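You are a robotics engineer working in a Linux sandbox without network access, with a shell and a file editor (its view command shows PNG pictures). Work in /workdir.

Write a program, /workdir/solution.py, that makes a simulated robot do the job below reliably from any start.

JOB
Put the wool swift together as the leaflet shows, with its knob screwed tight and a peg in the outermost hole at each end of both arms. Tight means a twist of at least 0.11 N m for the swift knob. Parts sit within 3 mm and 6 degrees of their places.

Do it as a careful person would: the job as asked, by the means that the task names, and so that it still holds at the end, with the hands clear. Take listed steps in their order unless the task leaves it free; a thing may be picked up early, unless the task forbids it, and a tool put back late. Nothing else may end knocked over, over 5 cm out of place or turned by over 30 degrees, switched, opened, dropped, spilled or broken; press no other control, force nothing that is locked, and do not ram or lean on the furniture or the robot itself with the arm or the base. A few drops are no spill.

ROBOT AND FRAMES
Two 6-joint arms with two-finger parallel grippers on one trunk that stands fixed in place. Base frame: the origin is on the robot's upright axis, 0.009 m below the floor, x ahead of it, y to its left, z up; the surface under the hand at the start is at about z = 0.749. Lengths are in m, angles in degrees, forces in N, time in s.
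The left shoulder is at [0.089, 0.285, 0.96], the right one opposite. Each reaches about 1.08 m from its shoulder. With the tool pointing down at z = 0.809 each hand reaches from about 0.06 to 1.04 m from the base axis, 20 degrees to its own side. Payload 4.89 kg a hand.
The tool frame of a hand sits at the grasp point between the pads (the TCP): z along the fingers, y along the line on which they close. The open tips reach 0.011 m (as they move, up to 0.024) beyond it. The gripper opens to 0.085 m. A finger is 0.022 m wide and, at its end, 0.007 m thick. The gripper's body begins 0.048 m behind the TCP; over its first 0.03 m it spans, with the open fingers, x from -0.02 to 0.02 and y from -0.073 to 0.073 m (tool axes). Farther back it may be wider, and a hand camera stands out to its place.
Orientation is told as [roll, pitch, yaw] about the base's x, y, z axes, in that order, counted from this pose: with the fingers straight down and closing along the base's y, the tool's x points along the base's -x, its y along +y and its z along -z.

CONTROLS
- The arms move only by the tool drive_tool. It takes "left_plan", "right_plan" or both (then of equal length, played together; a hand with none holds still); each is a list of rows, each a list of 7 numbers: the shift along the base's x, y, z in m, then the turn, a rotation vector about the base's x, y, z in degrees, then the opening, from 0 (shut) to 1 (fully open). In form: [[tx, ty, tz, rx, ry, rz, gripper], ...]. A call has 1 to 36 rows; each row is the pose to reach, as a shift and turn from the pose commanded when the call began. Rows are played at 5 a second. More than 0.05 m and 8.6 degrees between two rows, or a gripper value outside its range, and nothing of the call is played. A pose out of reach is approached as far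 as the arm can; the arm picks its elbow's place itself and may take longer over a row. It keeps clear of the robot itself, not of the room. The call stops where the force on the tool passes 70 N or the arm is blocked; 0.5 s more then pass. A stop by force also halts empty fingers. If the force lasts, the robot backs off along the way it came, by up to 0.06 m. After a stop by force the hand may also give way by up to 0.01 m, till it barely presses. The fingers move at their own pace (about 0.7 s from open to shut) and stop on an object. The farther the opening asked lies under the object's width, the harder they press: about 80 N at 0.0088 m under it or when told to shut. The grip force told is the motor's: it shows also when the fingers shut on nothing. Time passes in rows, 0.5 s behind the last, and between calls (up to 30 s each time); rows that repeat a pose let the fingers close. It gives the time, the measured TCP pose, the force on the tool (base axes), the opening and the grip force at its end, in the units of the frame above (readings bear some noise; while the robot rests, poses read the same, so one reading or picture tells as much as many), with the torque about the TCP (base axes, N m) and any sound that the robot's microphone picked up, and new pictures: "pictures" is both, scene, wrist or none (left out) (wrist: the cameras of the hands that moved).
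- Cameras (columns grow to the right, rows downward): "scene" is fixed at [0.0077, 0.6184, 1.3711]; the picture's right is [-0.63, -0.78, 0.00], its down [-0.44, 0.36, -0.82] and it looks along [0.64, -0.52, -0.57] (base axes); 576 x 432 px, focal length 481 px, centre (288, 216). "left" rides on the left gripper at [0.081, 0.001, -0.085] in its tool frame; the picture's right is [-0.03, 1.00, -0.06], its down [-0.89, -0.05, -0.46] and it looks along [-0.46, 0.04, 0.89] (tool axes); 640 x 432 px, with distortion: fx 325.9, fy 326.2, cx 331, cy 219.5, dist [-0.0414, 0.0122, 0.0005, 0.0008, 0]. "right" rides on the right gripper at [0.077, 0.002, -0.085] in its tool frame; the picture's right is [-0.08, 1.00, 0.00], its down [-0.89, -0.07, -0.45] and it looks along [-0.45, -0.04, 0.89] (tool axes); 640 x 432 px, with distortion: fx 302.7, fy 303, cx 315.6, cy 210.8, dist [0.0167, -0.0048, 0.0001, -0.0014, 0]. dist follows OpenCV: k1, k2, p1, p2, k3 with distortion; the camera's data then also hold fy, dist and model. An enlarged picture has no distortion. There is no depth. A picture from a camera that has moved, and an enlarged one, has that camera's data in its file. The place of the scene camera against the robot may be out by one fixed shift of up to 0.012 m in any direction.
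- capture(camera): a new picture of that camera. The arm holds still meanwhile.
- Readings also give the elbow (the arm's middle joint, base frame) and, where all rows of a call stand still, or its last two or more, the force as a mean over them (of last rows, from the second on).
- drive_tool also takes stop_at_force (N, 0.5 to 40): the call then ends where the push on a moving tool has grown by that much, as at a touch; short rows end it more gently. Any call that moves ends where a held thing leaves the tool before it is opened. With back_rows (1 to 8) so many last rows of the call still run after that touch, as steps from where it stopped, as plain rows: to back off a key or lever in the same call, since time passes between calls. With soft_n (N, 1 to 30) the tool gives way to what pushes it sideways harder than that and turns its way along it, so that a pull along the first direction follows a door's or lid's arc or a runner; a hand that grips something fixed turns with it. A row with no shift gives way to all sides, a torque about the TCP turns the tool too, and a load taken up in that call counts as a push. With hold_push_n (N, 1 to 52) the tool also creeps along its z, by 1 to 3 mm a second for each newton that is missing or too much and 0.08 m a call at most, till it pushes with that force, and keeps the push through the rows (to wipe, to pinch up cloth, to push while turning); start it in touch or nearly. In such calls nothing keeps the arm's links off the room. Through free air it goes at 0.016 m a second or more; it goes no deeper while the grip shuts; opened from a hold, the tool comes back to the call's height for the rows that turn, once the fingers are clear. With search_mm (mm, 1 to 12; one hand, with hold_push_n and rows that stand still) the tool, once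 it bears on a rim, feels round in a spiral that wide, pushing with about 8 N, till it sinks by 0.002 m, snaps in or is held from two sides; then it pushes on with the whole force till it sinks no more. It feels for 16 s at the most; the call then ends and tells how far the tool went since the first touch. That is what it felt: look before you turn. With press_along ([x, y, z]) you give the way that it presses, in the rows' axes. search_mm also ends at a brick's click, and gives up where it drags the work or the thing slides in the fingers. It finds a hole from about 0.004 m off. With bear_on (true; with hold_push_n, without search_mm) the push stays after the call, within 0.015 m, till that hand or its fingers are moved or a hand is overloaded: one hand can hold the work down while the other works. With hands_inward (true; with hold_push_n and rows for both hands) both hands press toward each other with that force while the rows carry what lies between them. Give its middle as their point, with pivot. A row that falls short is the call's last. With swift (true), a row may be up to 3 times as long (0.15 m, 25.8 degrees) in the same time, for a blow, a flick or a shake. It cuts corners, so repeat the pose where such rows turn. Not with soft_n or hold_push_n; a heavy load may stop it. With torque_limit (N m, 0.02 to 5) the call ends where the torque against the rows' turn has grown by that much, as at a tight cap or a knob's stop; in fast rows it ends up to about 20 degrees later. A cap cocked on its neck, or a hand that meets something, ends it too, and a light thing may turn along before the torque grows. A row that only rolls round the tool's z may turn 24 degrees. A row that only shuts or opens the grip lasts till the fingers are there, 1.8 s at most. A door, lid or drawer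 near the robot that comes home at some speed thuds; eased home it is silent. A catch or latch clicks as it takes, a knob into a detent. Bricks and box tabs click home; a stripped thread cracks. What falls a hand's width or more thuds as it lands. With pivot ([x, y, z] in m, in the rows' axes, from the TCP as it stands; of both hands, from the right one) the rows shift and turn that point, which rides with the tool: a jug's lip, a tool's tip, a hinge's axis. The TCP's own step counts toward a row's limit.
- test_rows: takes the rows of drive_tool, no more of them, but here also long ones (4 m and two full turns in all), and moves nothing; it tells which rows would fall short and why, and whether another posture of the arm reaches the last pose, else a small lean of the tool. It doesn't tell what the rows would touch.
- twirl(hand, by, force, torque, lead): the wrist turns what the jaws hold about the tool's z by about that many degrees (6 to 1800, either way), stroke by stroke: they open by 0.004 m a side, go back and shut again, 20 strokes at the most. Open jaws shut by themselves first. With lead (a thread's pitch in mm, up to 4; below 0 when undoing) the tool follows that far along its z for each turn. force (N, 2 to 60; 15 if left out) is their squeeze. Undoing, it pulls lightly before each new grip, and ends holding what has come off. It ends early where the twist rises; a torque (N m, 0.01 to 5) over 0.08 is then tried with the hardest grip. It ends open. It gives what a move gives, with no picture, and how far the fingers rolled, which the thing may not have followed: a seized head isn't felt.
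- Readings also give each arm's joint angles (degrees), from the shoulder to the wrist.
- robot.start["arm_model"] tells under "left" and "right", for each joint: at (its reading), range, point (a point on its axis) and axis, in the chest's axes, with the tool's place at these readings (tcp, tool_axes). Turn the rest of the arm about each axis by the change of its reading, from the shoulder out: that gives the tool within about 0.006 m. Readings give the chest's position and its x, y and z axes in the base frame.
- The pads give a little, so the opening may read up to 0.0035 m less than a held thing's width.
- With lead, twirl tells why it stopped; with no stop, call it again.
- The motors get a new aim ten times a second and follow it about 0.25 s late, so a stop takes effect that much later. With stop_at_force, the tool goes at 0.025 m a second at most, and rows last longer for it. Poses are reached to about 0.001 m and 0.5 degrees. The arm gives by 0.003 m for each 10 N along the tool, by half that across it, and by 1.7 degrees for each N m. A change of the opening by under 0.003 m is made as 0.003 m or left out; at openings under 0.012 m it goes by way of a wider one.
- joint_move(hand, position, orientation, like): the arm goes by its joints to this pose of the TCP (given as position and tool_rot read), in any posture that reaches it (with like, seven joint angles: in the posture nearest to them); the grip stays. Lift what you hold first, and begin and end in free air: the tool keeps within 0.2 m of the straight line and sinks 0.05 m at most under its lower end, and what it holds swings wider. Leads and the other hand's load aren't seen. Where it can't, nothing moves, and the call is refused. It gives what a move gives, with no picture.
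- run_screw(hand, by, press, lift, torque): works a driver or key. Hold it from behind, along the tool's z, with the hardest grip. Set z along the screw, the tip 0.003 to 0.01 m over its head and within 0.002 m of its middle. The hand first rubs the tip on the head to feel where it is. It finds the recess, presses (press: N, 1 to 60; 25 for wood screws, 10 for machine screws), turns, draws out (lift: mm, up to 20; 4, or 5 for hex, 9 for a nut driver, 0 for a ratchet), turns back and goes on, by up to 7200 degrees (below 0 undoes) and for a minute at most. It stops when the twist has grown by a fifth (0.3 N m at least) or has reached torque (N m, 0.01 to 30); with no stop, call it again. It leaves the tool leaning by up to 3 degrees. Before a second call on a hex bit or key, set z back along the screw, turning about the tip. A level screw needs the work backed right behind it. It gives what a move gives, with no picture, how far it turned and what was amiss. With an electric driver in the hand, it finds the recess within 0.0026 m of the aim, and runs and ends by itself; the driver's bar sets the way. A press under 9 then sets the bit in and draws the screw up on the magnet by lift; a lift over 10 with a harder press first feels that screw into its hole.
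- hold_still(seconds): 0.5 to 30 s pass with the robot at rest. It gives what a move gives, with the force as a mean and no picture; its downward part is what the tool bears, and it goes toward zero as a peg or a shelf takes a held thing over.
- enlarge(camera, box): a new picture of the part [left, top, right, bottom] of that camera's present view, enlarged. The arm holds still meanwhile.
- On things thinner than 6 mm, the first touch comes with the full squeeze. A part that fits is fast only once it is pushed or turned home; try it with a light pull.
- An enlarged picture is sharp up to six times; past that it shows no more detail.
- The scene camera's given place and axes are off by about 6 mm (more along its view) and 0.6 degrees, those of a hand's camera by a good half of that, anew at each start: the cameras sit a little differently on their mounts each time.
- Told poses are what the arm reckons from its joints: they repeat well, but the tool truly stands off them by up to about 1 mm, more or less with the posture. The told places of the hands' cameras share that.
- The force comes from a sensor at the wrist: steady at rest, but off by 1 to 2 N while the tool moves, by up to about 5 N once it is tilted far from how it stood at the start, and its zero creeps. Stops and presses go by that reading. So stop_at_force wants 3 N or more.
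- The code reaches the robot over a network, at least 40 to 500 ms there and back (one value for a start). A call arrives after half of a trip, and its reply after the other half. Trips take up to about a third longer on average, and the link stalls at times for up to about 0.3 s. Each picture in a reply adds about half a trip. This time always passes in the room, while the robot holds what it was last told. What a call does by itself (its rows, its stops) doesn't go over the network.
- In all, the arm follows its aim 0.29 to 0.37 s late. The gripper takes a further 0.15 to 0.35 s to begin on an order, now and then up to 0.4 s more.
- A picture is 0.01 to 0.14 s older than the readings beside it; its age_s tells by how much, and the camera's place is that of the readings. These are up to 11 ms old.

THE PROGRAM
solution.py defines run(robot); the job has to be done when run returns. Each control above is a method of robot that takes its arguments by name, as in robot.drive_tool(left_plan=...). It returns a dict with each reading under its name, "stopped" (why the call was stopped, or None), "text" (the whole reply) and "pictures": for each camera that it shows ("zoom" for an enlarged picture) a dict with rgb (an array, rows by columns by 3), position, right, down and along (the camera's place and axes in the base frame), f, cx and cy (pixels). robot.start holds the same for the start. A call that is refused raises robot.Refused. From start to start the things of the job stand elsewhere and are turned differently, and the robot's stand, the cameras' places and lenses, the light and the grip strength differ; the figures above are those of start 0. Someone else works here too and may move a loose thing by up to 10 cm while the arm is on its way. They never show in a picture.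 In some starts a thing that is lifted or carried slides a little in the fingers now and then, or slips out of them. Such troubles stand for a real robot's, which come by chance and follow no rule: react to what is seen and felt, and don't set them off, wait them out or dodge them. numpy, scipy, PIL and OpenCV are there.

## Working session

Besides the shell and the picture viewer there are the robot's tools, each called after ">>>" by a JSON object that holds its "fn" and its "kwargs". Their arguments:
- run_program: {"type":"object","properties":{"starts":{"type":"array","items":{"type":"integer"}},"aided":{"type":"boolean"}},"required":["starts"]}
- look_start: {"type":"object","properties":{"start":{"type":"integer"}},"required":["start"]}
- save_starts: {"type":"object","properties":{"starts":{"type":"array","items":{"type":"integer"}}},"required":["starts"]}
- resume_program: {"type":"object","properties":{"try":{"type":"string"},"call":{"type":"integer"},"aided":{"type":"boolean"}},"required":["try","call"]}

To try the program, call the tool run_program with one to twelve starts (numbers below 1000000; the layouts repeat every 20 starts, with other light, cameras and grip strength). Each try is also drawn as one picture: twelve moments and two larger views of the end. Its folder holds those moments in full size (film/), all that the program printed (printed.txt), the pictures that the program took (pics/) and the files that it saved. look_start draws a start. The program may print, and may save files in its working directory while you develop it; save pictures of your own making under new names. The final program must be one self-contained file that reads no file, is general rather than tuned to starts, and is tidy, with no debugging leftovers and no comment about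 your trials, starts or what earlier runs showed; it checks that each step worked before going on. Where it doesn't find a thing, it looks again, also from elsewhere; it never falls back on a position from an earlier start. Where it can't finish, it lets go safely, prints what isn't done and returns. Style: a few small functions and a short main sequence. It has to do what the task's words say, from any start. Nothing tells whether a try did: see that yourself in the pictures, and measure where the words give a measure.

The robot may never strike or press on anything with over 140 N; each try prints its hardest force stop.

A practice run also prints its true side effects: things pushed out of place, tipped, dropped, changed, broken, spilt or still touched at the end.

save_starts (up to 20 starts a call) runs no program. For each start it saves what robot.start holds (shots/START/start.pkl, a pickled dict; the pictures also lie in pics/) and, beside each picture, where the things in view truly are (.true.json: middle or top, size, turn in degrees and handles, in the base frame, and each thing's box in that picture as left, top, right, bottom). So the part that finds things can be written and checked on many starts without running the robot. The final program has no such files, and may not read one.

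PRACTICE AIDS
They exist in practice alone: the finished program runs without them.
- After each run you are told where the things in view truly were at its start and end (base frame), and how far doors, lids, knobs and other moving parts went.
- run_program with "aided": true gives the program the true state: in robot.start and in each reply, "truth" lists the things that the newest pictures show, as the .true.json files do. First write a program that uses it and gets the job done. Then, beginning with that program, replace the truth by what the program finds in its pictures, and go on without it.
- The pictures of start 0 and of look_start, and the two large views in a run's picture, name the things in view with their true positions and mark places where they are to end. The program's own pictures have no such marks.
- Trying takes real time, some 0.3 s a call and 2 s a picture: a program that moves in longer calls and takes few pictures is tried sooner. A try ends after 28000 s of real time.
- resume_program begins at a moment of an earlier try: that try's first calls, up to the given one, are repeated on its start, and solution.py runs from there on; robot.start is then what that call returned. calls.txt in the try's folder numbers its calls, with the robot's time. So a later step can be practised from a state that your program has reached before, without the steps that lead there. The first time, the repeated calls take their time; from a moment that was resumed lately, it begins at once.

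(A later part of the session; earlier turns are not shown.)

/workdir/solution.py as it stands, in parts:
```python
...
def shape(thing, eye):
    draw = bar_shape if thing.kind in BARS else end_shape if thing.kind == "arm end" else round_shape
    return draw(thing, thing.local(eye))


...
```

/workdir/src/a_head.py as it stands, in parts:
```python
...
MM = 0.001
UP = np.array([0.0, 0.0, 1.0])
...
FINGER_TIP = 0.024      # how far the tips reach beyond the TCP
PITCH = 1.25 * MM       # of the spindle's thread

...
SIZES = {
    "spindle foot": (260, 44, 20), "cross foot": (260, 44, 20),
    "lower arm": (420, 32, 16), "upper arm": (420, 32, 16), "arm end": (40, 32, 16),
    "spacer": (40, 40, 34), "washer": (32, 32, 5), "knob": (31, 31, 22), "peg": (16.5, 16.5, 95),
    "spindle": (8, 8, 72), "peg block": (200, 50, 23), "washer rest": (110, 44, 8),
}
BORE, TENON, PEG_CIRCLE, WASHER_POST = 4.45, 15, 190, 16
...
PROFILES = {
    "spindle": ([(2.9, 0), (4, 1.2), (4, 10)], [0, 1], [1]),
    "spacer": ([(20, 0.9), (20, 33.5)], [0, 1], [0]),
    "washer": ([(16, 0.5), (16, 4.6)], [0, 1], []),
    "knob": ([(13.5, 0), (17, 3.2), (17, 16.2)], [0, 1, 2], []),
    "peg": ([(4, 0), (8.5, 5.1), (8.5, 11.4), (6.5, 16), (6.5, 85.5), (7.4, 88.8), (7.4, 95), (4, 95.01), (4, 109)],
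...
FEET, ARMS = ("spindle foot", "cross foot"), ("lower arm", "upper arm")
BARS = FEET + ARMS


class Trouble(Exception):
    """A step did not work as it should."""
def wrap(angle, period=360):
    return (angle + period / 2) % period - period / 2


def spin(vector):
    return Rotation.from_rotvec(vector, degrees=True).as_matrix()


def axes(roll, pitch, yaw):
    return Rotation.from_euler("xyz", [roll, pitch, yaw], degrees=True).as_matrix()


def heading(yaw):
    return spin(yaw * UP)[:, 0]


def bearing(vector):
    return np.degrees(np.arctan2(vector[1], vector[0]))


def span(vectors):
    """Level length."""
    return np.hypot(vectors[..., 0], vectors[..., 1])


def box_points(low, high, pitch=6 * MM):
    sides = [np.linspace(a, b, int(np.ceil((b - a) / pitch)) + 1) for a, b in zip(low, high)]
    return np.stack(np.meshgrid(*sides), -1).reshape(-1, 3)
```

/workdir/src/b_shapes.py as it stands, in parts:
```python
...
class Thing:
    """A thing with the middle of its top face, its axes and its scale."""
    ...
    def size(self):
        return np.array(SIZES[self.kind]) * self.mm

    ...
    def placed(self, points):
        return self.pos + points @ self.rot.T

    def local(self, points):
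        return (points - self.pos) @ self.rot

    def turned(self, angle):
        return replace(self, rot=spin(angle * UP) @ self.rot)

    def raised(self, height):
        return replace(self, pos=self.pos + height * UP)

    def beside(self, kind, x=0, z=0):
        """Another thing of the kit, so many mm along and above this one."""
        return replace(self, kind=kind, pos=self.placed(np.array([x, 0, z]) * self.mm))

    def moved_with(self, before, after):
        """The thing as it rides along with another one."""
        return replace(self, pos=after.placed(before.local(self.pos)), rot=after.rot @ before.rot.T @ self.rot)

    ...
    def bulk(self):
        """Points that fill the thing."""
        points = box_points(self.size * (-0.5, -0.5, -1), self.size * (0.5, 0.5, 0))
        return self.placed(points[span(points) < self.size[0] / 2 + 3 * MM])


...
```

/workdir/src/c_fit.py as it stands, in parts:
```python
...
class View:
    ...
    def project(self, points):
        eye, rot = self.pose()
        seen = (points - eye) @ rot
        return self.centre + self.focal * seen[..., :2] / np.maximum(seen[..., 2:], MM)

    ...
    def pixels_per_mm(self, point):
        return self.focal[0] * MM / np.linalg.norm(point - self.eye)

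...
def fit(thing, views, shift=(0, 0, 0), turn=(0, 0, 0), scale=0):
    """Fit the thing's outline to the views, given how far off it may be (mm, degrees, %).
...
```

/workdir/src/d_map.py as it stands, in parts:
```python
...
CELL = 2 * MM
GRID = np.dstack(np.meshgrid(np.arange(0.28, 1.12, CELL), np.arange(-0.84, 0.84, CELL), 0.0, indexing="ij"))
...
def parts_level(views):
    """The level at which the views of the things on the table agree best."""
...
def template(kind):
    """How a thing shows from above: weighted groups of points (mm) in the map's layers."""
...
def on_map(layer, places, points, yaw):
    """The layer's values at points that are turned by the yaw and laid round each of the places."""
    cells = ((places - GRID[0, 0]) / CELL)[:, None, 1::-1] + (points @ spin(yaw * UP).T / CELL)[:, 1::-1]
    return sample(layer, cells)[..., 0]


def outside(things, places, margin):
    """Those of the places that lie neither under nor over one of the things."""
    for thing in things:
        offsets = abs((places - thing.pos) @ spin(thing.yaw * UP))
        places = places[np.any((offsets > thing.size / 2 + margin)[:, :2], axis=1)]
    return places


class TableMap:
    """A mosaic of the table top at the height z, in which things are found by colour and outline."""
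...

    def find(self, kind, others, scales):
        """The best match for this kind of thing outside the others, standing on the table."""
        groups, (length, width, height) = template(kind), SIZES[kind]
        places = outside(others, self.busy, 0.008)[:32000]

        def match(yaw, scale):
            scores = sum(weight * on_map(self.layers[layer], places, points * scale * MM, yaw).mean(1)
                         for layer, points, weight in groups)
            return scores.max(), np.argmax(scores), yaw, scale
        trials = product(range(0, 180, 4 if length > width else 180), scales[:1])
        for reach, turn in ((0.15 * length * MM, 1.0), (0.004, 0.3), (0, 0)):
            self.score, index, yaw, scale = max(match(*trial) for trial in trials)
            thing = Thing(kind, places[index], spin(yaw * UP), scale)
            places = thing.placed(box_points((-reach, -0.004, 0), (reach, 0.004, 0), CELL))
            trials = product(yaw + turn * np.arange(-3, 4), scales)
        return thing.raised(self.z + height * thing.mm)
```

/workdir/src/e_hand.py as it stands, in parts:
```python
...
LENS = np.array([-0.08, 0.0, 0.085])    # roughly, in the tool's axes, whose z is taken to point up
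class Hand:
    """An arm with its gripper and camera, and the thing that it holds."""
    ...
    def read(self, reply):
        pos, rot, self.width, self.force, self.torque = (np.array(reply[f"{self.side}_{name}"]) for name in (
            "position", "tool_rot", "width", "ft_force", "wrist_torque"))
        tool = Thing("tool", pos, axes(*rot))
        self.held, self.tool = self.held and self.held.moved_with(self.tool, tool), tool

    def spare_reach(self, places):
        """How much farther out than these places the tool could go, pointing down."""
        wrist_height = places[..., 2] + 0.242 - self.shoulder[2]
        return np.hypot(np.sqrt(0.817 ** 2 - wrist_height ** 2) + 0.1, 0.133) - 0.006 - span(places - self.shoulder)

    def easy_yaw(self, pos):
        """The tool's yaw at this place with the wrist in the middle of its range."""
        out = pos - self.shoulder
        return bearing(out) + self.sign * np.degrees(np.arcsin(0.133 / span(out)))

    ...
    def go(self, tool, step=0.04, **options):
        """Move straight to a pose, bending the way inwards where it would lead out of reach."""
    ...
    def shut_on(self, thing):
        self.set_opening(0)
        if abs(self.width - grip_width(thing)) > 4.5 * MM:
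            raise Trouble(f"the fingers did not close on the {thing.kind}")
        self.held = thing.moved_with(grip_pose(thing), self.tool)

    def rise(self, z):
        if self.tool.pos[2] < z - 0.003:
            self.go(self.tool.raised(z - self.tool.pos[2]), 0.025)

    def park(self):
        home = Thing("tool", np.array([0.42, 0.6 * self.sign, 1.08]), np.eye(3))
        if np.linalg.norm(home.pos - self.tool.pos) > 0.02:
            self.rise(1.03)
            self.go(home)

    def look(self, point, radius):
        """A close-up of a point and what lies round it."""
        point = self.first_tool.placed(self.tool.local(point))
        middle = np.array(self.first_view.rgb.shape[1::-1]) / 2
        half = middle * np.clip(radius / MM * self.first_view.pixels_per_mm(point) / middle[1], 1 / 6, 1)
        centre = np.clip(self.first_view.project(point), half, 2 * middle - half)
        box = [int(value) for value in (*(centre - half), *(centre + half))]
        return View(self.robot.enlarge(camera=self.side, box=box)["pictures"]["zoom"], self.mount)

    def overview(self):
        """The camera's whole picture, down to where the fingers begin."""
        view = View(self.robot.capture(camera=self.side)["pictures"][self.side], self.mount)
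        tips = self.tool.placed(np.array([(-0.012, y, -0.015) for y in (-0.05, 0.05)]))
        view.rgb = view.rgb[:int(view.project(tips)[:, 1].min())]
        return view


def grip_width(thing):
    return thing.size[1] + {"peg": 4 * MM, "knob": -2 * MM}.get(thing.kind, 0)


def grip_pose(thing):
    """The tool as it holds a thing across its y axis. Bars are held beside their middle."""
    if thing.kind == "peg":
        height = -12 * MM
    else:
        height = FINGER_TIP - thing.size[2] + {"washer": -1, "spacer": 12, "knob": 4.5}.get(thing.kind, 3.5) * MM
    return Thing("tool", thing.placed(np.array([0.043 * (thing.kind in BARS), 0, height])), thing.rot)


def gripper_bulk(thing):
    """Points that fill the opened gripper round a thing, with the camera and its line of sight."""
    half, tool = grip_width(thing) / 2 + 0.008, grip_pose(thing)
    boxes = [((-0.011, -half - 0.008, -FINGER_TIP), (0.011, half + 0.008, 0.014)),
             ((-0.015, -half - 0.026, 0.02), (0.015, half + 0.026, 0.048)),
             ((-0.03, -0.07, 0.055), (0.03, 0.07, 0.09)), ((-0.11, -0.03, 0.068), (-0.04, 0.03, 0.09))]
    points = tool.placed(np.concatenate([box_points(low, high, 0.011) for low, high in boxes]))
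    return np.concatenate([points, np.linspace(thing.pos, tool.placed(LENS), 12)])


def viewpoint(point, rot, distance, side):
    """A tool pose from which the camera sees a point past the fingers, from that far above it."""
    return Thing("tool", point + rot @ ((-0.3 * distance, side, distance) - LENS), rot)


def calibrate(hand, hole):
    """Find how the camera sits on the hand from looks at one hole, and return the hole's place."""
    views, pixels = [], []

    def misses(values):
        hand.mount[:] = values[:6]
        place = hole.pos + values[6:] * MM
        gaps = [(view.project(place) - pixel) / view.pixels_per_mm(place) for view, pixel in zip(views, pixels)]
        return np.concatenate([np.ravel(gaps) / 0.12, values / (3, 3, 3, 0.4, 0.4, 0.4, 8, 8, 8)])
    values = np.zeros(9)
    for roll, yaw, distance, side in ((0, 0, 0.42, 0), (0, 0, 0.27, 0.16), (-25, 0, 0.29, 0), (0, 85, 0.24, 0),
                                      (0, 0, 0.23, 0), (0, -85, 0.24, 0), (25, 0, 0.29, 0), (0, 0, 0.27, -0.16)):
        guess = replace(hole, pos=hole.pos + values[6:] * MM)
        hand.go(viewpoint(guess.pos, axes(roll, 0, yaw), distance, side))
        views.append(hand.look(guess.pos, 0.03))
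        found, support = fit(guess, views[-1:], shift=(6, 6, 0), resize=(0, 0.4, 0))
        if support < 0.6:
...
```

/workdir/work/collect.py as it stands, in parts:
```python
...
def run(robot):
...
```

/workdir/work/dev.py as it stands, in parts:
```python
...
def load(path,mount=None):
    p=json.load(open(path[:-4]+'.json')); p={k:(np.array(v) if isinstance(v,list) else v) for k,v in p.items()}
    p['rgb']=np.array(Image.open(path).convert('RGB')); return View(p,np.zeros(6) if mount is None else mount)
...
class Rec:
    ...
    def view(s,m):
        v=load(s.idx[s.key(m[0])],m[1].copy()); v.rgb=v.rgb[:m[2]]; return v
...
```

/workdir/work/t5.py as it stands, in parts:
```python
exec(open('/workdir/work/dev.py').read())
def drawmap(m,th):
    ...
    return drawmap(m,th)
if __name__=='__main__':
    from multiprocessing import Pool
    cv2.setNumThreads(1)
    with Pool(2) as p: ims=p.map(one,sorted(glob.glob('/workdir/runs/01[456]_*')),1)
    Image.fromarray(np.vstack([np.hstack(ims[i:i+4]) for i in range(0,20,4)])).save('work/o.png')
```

View /workdir/work/o.png

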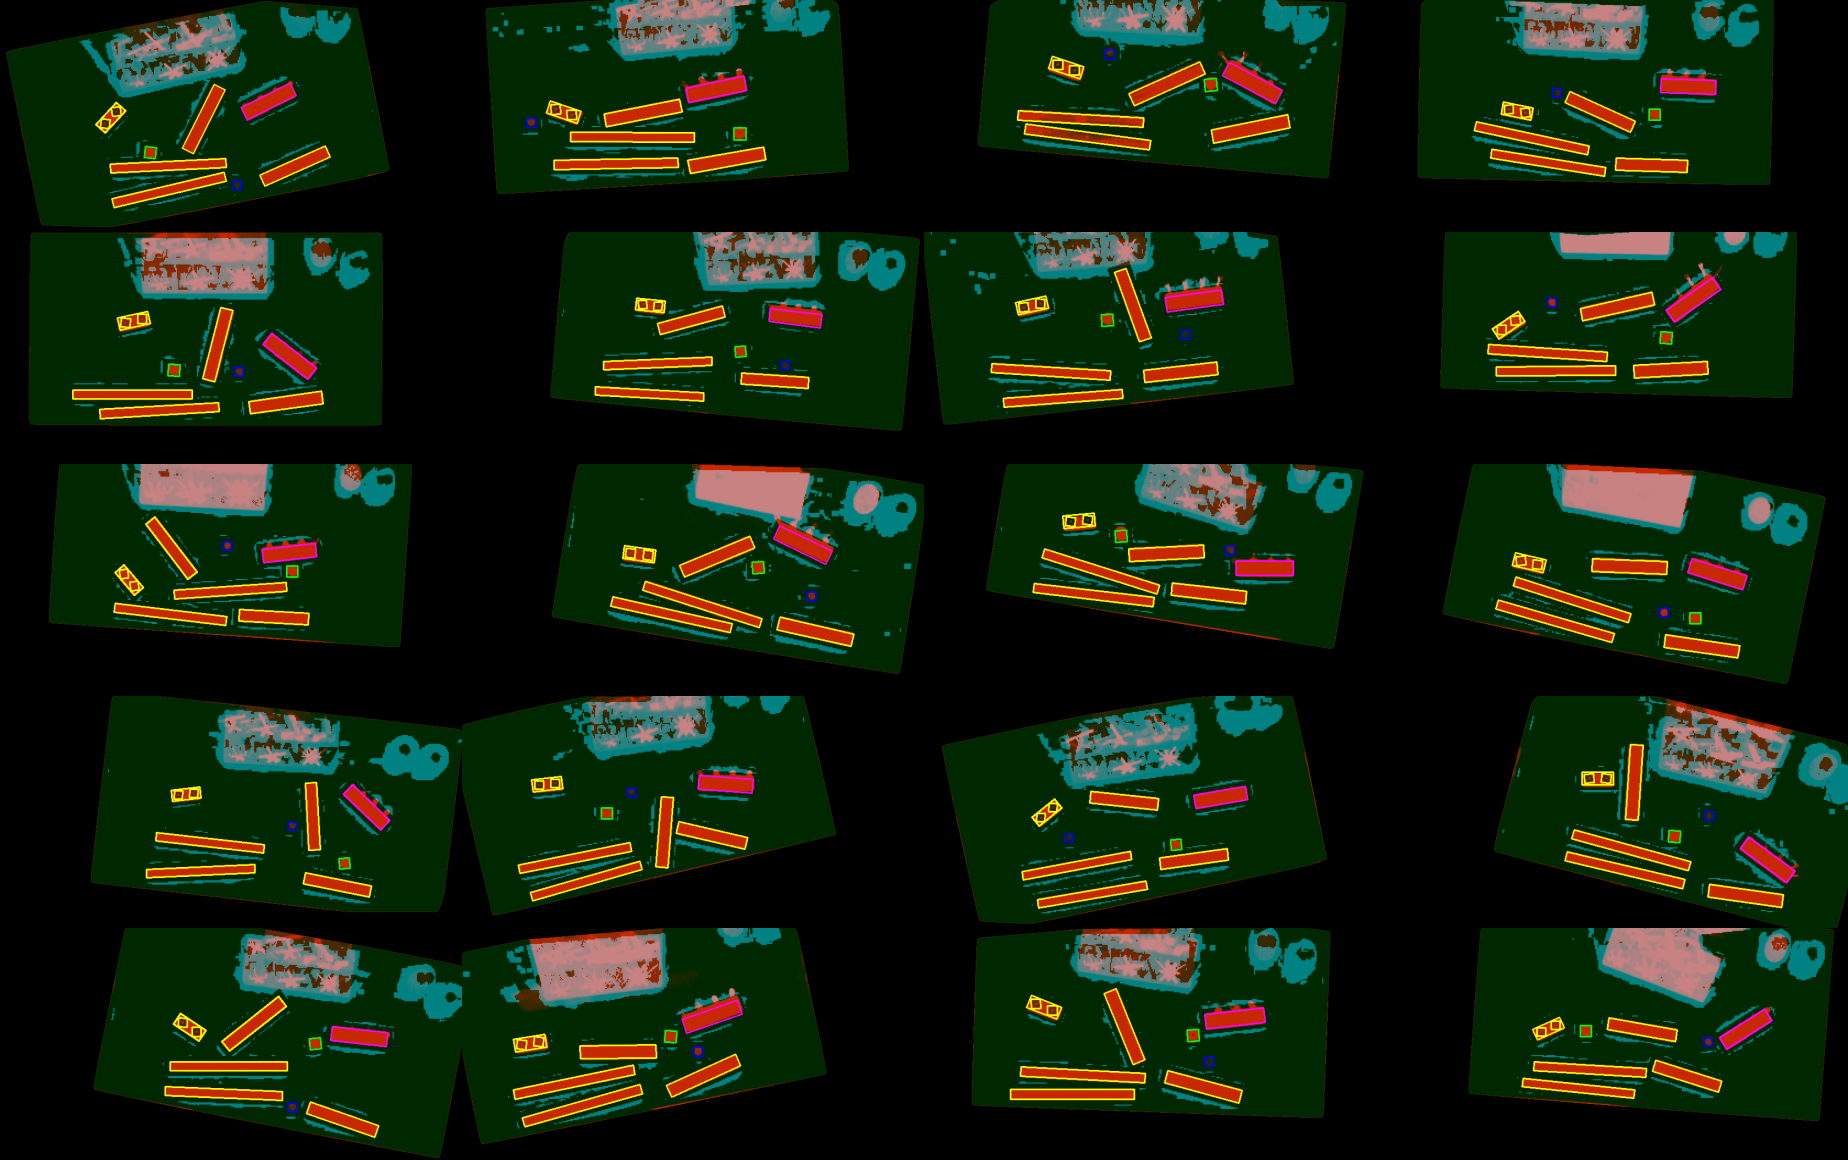

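```bash
cd /workdir && python3 - <<'E'
p='/workdir/src/a_head.py'; s=open(p).read()
s=s.replace('''BARS = FEET + ARMS
''','''BARS = FEET + ARMS
STACK = (*FEET, "spacer", "washer", *ARMS, "washer", "knob")
''')
open(p,'w').write(s)
p='/workdir/src/c_fit.py'; s=open(p).read()
s+='''
def measure(thing, views, **spread):
    """The thing fitted to the views, which have to show it."""
    fitted, support = fit(thing, views, **spread)
    if support < 0.3:
        raise Trouble(f"the {thing.kind} was not seen where it should be")
    return fitted

'''
open(p,'w').write(s)
p='/workdir/src/d_map.py'; s=open(p).read()
s=s.replace('''    def find(self, kind, others, scales):
        """The best match for this kind of thing outside the others, standing on the table."""
        groups, (length, width, height) = template(kind), SIZES[kind]
        places = outside(others, self.busy, 0.008)[:32000]
''','''    def clutter(self, things):
        """Points on walls round whatever else stands on the table, such as the leaflet."""
        mask = np.zeros(GRID[::2, ::2].shape[:2], bool)
        mask[tuple(np.rint((outside(things, self.busy, 0.03) - GRID[0, 0]) / CELL / 2).astype(int).T[:2])] = True
        mask = ndimage.binary_opening(ndimage.binary_closing(mask, iterations=2), np.ones((8, 8)))
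        rim = GRID[::2, ::2][mask & ~ndimage.binary_erosion(mask)]
        return (rim[:, None] + np.arange(self.z, self.z + 0.15, 0.015)[:, None] * UP).reshape(-1, 3)

    def find(self, kind, places, scales):
        """The best match for this kind of thing near one of the places, standing on the table."""
        groups, (length, width, height) = template(kind), SIZES[kind]
''')
open(p,'w').write(s)
p='/workdir/src/e_hand.py'; s=open(p).read()
s=s.replace('abs(self.width - grip_width(thing))','abs(self.width - thing.size[1])')
s=s.replace('''    def look(self, point, radius):
        """A close-up of a point and what lies round it."""
        point = self.first_tool.placed(self.tool.local(point))
        middle = np.array(self.first_view.rgb.shape[1::-1]) / 2
        half = middle * np.clip(radius / MM * self''','''    def look(self, thing):
        """A close-up of a thing."""
        depth, radius = {"spindle": (0, 15), "peg": (50, 35)}.get(thing.kind, (8, 50 if thing.kind in BARS else 35))
        point = self.first_tool.placed(self.tool.local(thing.placed(-depth * MM * UP)))
        middle = np.array(self.first_view.rgb.shape[1::-1]) / 2
        half = middle * np.clip(radius * self''')
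s=s.replace('''    def rise(self, z):''','''    def bringing(self, goal):
        """The tool's pose that brings the held thing to the goal."""
        return self.tool.moved_with(self.held, goal)

    def rise(self, z):''')
a=s.index('def grip_width')
s=s[:a]+'''def grip_pose(thing):
    """The tool as it holds a thing across its y axis. Bars are held beside their middle."""
    if thing.kind == "peg":
        height = -12 * MM
    else:
        height = FINGER_TIP - thing.size[2] + {"washer": -1, "spacer": 12, "knob": 4.5}.get(thing.kind, 3.5) * MM
    return Thing("tool", thing.placed(np.array([43 * thing.mm * (thing.kind in BARS), 0, height])), thing.rot)


def gripper_bulk(thing):
    """Points that fill the opened gripper round a thing, with the camera and its line of sight."""
    half, tool = thing.size[1] / 2 + FINGER_GAP, grip_pose(thing)
    boxes = [((-0.011, -half - 0.008, -FINGER_TIP), (0.011, half + 0.008, 0.014)),
             ((-0.015, -half - 0.026, 0.02), (0.015, half + 0.026, 0.048)),
             ((-0.02, -0.07, 0.055), (0.02, 0.07, 0.08)), ((-0.11, -0.03, 0.068), (-0.06, 0.03, 0.09))]
    points = tool.placed(np.concatenate([box_points(low, high, 0.011) for low, high in boxes]))
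    return np.concatenate([points, np.linspace(thing.pos, tool.placed(LENS), 12)])


def viewpoint(point, rot, distance, side):
    """A tool pose from which the camera sees a point past the fingers, from that far above it."""
    return Thing("tool", point + rot @ (np.array([-0.3, side, 1]) * distance - LENS), rot)


def calibrate(hand, end):
    """Find how the camera sits on the hand from looks at an arm's end, and return that end."""
    views, pixels, values = [], [], np.zeros(9)

    def misses(trial):
        hand.mount[:] = trial[:6]
        hole = end.pos + trial[6:] * MM
        gaps = [(view.project(hole) - pixel) / view.pixels_per_mm(hole) for view, pixel in zip(views, pixels)]
        return np.concatenate([np.ravel(gaps) / 0.12, trial / (4, 4, 4, 0.4, 0.4, 0.4, 8, 8, 8)])
    for roll, yaw, distance, side in ((0, 0, 0.42, 0), (0, 0, 0.27, 0.6), (-25, 0, 0.29, 0), (0, 85, 0.24, 0),
                                      (0, 0, 0.23, 0), (0, -85, 0.24, 0), (25, 0, 0.29, 0), (0, 0, 0.27, -0.6)):
        guess = replace(end, pos=end.pos + values[6:] * MM)
        hand.go(viewpoint(guess.pos, axes(roll, 0, yaw), distance, side))
        views.append(hand.look(guess))
        pixels.append(views[-1].project(measure(guess, views[-1:], shift=(6, 6, 0), turn=(0, 0, 1), scale=2).pos))
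        values = least_squares(misses, values).x
    if abs(misses(values)[:-9]).max() > 10:
        hand.mount[:] = 0
        raise Trouble("the looks at an arm's end did not agree")
    return measure(guess, views, shift=(1, 1, 1), turn=(0, 0, 1), scale=2)

'''
open(p,'w').write(s)
E
sed -i 's/^PITCH = 1.25/FINGER_GAP = 0.008      # left between a thing and each opened finger\nPITCH = 1.25/' src/a_head.py
cat > src/f_bench.py <<'E'

# ---------------------------------------------------------------- what lies where

class Bench:
    """The hands, the table, the things on it, and the parts that are already in the swift."""

    def __init__(self, robot):
        self.hands = [Hand(robot, "left"), Hand(robot, "right")]
        self.swift, self.loose = [], []
        self.level = self.scale = self.map = self.clutter = self.taken_from = None

    @property
    def spindle(self):
        return self.swift[0].beside("spindle", z=SIZES["spindle"][2])

    def lying(self, *kinds):
        return [thing for thing in self.loose if thing.kind in kinds]

    def forget(self, thing):
        self.loose = [other for other in self.loose if other is not thing]

    def shift_swift(self, before, after):
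        self.swift = [part.moved_with(before, after) for part in self.swift]

    def find(self, kind, others):
        places = outside(self.swift + others, self.map.busy, 0.008)
        reach = np.max([hand.spare_reach(places + self.level * UP) for hand in self.hands], 0)
        if not np.any(reach > -0.05):
            raise Trouble(f"no {kind} was seen")
        return self.map.find(kind, places[reach > -0.05], [self.scale] if self.scale else np.arange(0.88, 1.14, 0.015))


def overviews(hands, aside):
    """Pictures of the whole table."""
    views = []
    for hand in hands:
        hand.park()
    for hand in hands:
        for x, y, pitch in ((0.46, 0.45, 6), (0.46, 0.15, 6), (0.62, 0.15, 0),
                            (0.76, 0.15, -14), (0.76, 0.45, -14), (0.62, 0.45, 0)):
            hand.go(Thing("tool", np.array([x, y * hand.sign + aside, 1.14]), axes(0, pitch, 0)))
            views.append(hand.overview())
        hand.park()
    return views


def take_bearings(bench, views):
    """Calibrate both cameras, which also gives the table's height and the kit's scale."""
    bench.level = parts_level(views) - 0.01
    bench.map = TableMap(views, bench.level)
    arm = bench.find("upper arm", [])
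    ends = [end for each in (arm, bench.find("upper arm", [arm])) for end in arm_ends(each)]
    seen = []
    for hand in bench.hands:
        seen.append(calibrate(hand, min(ends, key=lambda end: abs(hand.spare_reach(end.pos) - 0.3))))
        hand.park()
    bench.level, bench.scale = np.mean([(end.bottom, end.scale) for end in seen], 0)


def survey(bench, aside=0.0):
    """Map the table and find the parts that are not yet in the swift."""
    views = overviews(bench.hands, aside)
    if not bench.scale:
        take_bearings(bench, views)
    bench.map, bench.loose = TableMap(views, bench.level), bench.lying("washer rest")
    wanted = (*STACK[len(bench.swift):], "peg block")
    for kind in sorted(wanted, key=(*ARMS, *FEET, "peg block", "washer", "spacer", "knob").index):
        bench.loose.append(bench.find(kind, bench.lying(*wanted)))
    if wanted.count("washer") == 2:
        one, other = (washer.pos for washer in bench.lying("washer"))
        rest = Thing("washer rest", (one + other) / 2, spin(bearing(one - other) * UP), bench.scale)
        bench.loose = bench.lying(*wanted) + [rest]
    bench.loose += [bench.lying("peg block")[0].beside("peg", x, SIZES["peg"][2]) for x in (-75, -25, 25, 75)]
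    bench.clutter = bench.map.clutter(bench.swift + bench.loose)


def arm_ends(arm):
    return [arm.turned(angle).beside("arm end", PEG_CIRCLE) for angle in (0, 180)]


# ---------------------------------------------------------------- planning

def aligned(seat, part):
    """The seat, turned as far towards the part's yaw as its symmetry allows."""
    turn = wrap(part.yaw - seat.yaw)
    return seat.turned(180 * round(turn / 180) if part.kind in BARS else turn)


def strain(hand, tool):
    """How awkward a pose is for the arm and its wrist."""
    spare, wrist = hand.spare_reach(tool.pos + 0.03 * UP), abs(wrap(tool.yaw - hand.easy_yaw(tool.pos)))
    return max(0, 2 - 200 * spare) ** 2 + max(0, wrist - 155) - spare + wrist / 300


def plan_grip(bench, part, seat=None):
    """The hand and the way round in which a part is best taken, and put on its seat."""
    others = [thing.bulk() for thing in bench.swift + bench.loose if thing is not part]
    obstacles = cKDTree(np.concatenate([bench.clutter, *others]))

    def cost(option):
        hand, way = option
        poses = [way, aligned(seat, way)] if seat else [way]
        gaps = obstacles.query(np.concatenate([gripper_bulk(pose) for pose in poses]), distance_upper_bound=0.02)[0]
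        return np.sum(np.clip(1 - gaps / 0.02, 0, 1) ** 3) + sum(strain(hand, grip_pose(pose)) for pose in poses)
    turns = (0, 180) if part.kind in BARS else (30, 150, 210, 330) if part.kind == "peg" else range(0, 360, 15)
    return min(product(bench.hands, map(part.turned, turns)), key=cost)


def room_map(*point_sets):
    """How far each cell of the table is from the nearest of the points."""
    points = np.concatenate(point_sets)[:, :2]
    return np.minimum(cKDTree(points).query(GRID[..., :2], distance_upper_bound=0.15)[0], 0.15)


def kept_free(bench, things):
    """Points that fill the things, and the gripper as it will take those that are parts."""
    grips = [gripper_bulk(plan_grip(bench, thing)[1]) for thing in things if thing.kind in (*STACK, "peg")]
    return np.concatenate([bench.clutter, *grips, *(thing.bulk() for thing in things)])


def squeeze(room, places, bar, yaw, margin):
    """For each place, a cost that grows as a bar laid there lacks room round it."""
    axis = np.linspace(-1, 1, 15)[:, None] * (bar.size[0] / 2 - 0.008, 0, 0)
    return (np.maximum(bar.size[1] / 2 + margin - on_map(room, places, axis, yaw).min(1), 0) / 0.01) ** 2


def stretch(hand, places, margin):
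    return (np.maximum(margin - hand.spare_reach(places), 0) / 0.015) ** 2


def peg_stretch(bench, places, yaw):
    """For each place of the swift, with an arm at this yaw, how hard it is to bring pegs to its holes."""
    block = bench.lying("peg block")[0]
    hand = max(bench.hands, key=lambda each: each.spare_reach(block.pos))
    holes = [PEG_CIRCLE * block.mm * heading(yaw + angle) + (bench.level + 0.2) * UP for angle in range(0, 360, 90)]
    return np.max([stretch(hand, places + hole, 0.03) for hole in holes], 0)


def sites(bench, foot):
    """Places on the table for the swift, beginning with the one that it has."""
    return np.vstack([foot.pos * (1, 1, 0), GRID[::5, ::5][bench.map.inland[::5, ::5] > 0.1]])


def choose_site(bench, foot):
    """A pose for the spindle foot in reach of both hands, with room for the swift and for taking its parts."""
    others = [thing for thing in bench.loose if thing is not foot]
    lying = kept_free(bench, [thing for thing in others if thing.kind not in FEET])
    late = kept_free(bench, bench.lying("washer", "knob", "peg"))
    low = np.minimum(room_map(lying[lying[:, 2] < bench.level + 0.035]), bench.map.inland)
    first = np.minimum(low, room_map(*(thing.bulk() for thing in others if thing.kind in FEET)) - 0.015)
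    high = room_map(late[abs(late[:, 2] - bench.level - 0.07) < 0.02])
    places, arm = sites(bench, foot), replace(foot, kind="lower arm")
    fixed = sum(stretch(hand, places + (bench.level + 0.15) * UP, 0.06) for hand in bench.hands)
    fixed += span(places - foot.pos) + squeeze(high, places, replace(foot, kind="knob"), 0, 0.08)
    turns = np.arange(-90, 90, 5)
    costs = np.array([fixed + 0.4 + abs(turn) / 500 + squeeze(first, places, foot, yaw, 0.02)
                      + squeeze(low, places, foot, yaw + 90, 0.02) + np.minimum(peg_stretch(bench, places, yaw + 45), 0.5)
                      + sum(squeeze(high, places, arm, yaw + angle, 0.03) for angle in (45, 135))
                      for turn, yaw in zip(turns, foot.yaw + turns)])
    costs[turns == 0, 0] -= 0.4
    turn, place = np.unravel_index(np.argmin(costs), costs.shape)
    bench.cost = costs.min()
    return replace(foot.turned(turns[turn]), pos=places[place] + foot.pos[2] * UP)


def choose_peg_site(bench):
    """The shortest free, straight shift of the swift that brings all four holes within reach."""
    foot, arm = bench.swift[0], bench.swift[4]
    points = kept_free(bench, bench.loose)
    low = np.minimum(room_map(points[points[:, 2] < bench.level + 0.035]), bench.map.inland)
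    high = room_map(points[abs(points[:, 2] - bench.level - 0.07) < 0.02])
    places = sites(bench, foot)
    costs = peg_stretch(bench, places, arm.yaw) + span(places - foot.pos)
    for share, angle in product(np.linspace(0.125, 1, 8), (0, 90)):
        passing, margin = places[0] + share * (places - places[0]), 0.01 + 0.015 * (share == 1)
        costs += squeeze(low, passing, foot, foot.yaw + angle, 0.01) + squeeze(high, passing, arm, arm.yaw + angle, margin)
    costs[0] -= 1
    bench.cost = costs.min()
    return places[np.argmin(costs)] - places[0]

E
cat > work/t9.py <<'E'
exec(open('/workdir/work/dev.py').read())
class FR: start=pickle.load(open('/workdir/shots/0/start.pkl','rb'))
def draw(b,extra,scale=0.55):
    m=b.map; im=np.dstack([m.layers['wood']*120,(m.inland>0)*40,m.inland*0]).astype(np.uint8).copy(); im[m.inland==0]=0
    for c in np.round((b.clutter-GRID[0,0])/CELL).astype(int): im[c[0]:c[0]+2,c[1]:c[1]+2]=200
    for h in b.hands: im[abs(h.spare_reach(GRID+(b.level+0.18)*UP))<0.002]=(90,90,160)
    for ts,col in [(b.loose,(255,255,0))]+extra:
      for t in ts:
        c=t.placed(np.array([[-1,-1,0],[1,-1,0],[1,1,0],[-1,1,0]])*t.size/2); c=((c-GRID[0,0])/CELL)[:,1::-1]
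        cv2.polylines(im,[np.round(c).astype(np.int32)],True,col,2)
    return cv2.resize(im[::-1,::-1],None,fx=scale,fy=scale,interpolation=cv2.INTER_AREA)
def one(run):
    global overviews
    R=Rec(run); vs,z=R.survey(); r=R.r['fits']; b=Bench(FR); b.level=z
    b.scale=max((f for f in r if f[0][0]=='upper arm'),key=lambda f:f[4])[3][3][1]/0.032
    overviews=lambda *a:vs; t0=time.time(); survey(b); t1=time.time()
    p=max((f for f in r if f[0][0]=='spindle foot'),key=lambda f:f[4])[3][1]
    foot=min(b.lying(*FEET),key=lambda t:span(t.pos-p)); site=choose_site(b,foot); c1=b.cost; t2=time.time()
    sw=[site,site.turned(90),site,site,replace(site,kind='lower arm').turned(45),replace(site,kind='lower arm').turned(135)]
    hs=''.join(plan_grip(b,t,replace(site,kind=t.kind).raised(0.08))[0].side[0] for t in b.loose if t.kind in (*STACK,'peg'))
    sp=min(max(h.spare_reach(grip_pose(t).pos) for h in b.hands) for t in b.loose if t.kind in PROFILES)
    al=b.loose; b.swift=sw; b.loose=b.lying('peg','peg block','washer rest'); d=choose_peg_site(b); b.loose=al
    print(run[-2:],'cost %.2f move %.0f turn %.0f'%(c1,span(site.pos-foot.pos)*1000,wrap(site.yaw-foot.yaw)),'second %.2f %.0f'%(b.cost,span(d)*1000),hs,'spare %.3f'%sp,'t %.1f %.1f %.1f'%(t1-t0,t2-t1,time.time()-t2),flush=True)
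    return draw(b,[([replace(t,pos=t.pos+d) for t in sw],(255,0,255)),(sw,(0,255,255))])
if __name__=='__main__':
    from multiprocessing import Pool
    cv2.setNumThreads(1)
    with Pool(2) as p: ims=p.map(one,sorted(glob.glob('/workdir/runs/01[456]_*')),1)
    Image.fromarray(np.vstack([np.hstack(ims[i:i+4]) for i in range(0,20,4)])).save('work/o.png')
E
time OMP_NUM_THREADS=1 python3 work/t9.py
```

```text
21 cost 15.84 move 450 turn -55 second -1.00 0 rlrlllrlrrrr spare 0.080 t 4.7 0.9 0.5
t0 cost 1.32 move 333 turn -40 second -1.00 0 llrllllrrrrr spare 0.154 t 5.3 0.9 0.5
22 cost 0.58 move 167 turn 5 second -1.00 0 llrrllrlrrrr spare 0.018 t 4.5 0.8 0.5
23 cost 0.73 move 141 turn 15 second -0.84 0 llrrllrlrrrr spare 0.127 t 4.5 0.9 0.6
24 cost 13.08 move 102 turn 5 second 3.86 144 rlllllllrrrr spare 0.168 t 4.9 0.9 0.6
25 cost 1.21 move 230 turn 80 second -1.00 0 rrrrllrrrrrr spare 0.076 t 4.4 0.8 0.5
27 cost 1.10 move 56 turn -10 second 17.25 194 llrrllrlrrrr spare 0.052 t 3.9 0.8 0.5
26 cost 1.44 move 111 turn 80 second 26.76 184 lllllllrrrrr spare 0.040 t 4.2 0.8 0.5
28 cost 20.14 move 472 turn 50 second 2.51 0 rrrlllrrrrrr spare 0.054 t 4.4 0.8 0.6
29 cost 12.92 move 47 turn -30 second 0.14 139 rrrrllrrrrrr spare 0.106 t 5.3 0.8 0.6
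30 cost 8.43 move 66 turn -5 second 0.91 117 llrrlllrrrrr spare 0.045 t 4.3 0.8 0.5
31 cost 11.23 move 11 turn 35 second 9.20 192 llrlllrrrrrr spare 0.206 t 4.9 0.8 0.6
32 cost 6.32 move 205 turn 0 second 0.07 70 rrrrllrrrrrr spare 0.157 t 5.2 0.8 0.5
33 cost 5.34 move 17 turn 40 second 0.46 82 lllrllllrrrl spare 0.092 t 4.0 0.8 0.5
34 cost 1.05 move 126 turn 10 second 0.06 58 llllllrlrrrr spare 0.189 t 5.2 0.9 0.5
35 cost 14.40 move 317 turn -40 second 0.20 204 llrlllrrrrrr spare 0.068 t 6.2 0.9 0.6
36 cost 16.54 move 63 turn 35 second 0.07 72 llrrrlrrrrrr spare 0.161 t 5.3 0.8 0.5
37 cost 5.71 move 112 turn 10 second 64.35 143 llllllllrrll spare 0.086 t 5.4 0.9 0.6
38 cost 1.34 move 154 turn 70 second 2.68 67 llrlllrrrrrr spare 0.134 t 4.8 0.9 0.5
39 cost 5.92 move 69 turn -10 second 0.12 117 rrrrlllrrrrr spare 0.167 t 4.6 0.8 0.6
real	1m5.547s
user	2m2.375s
sys	0m4.204s
```

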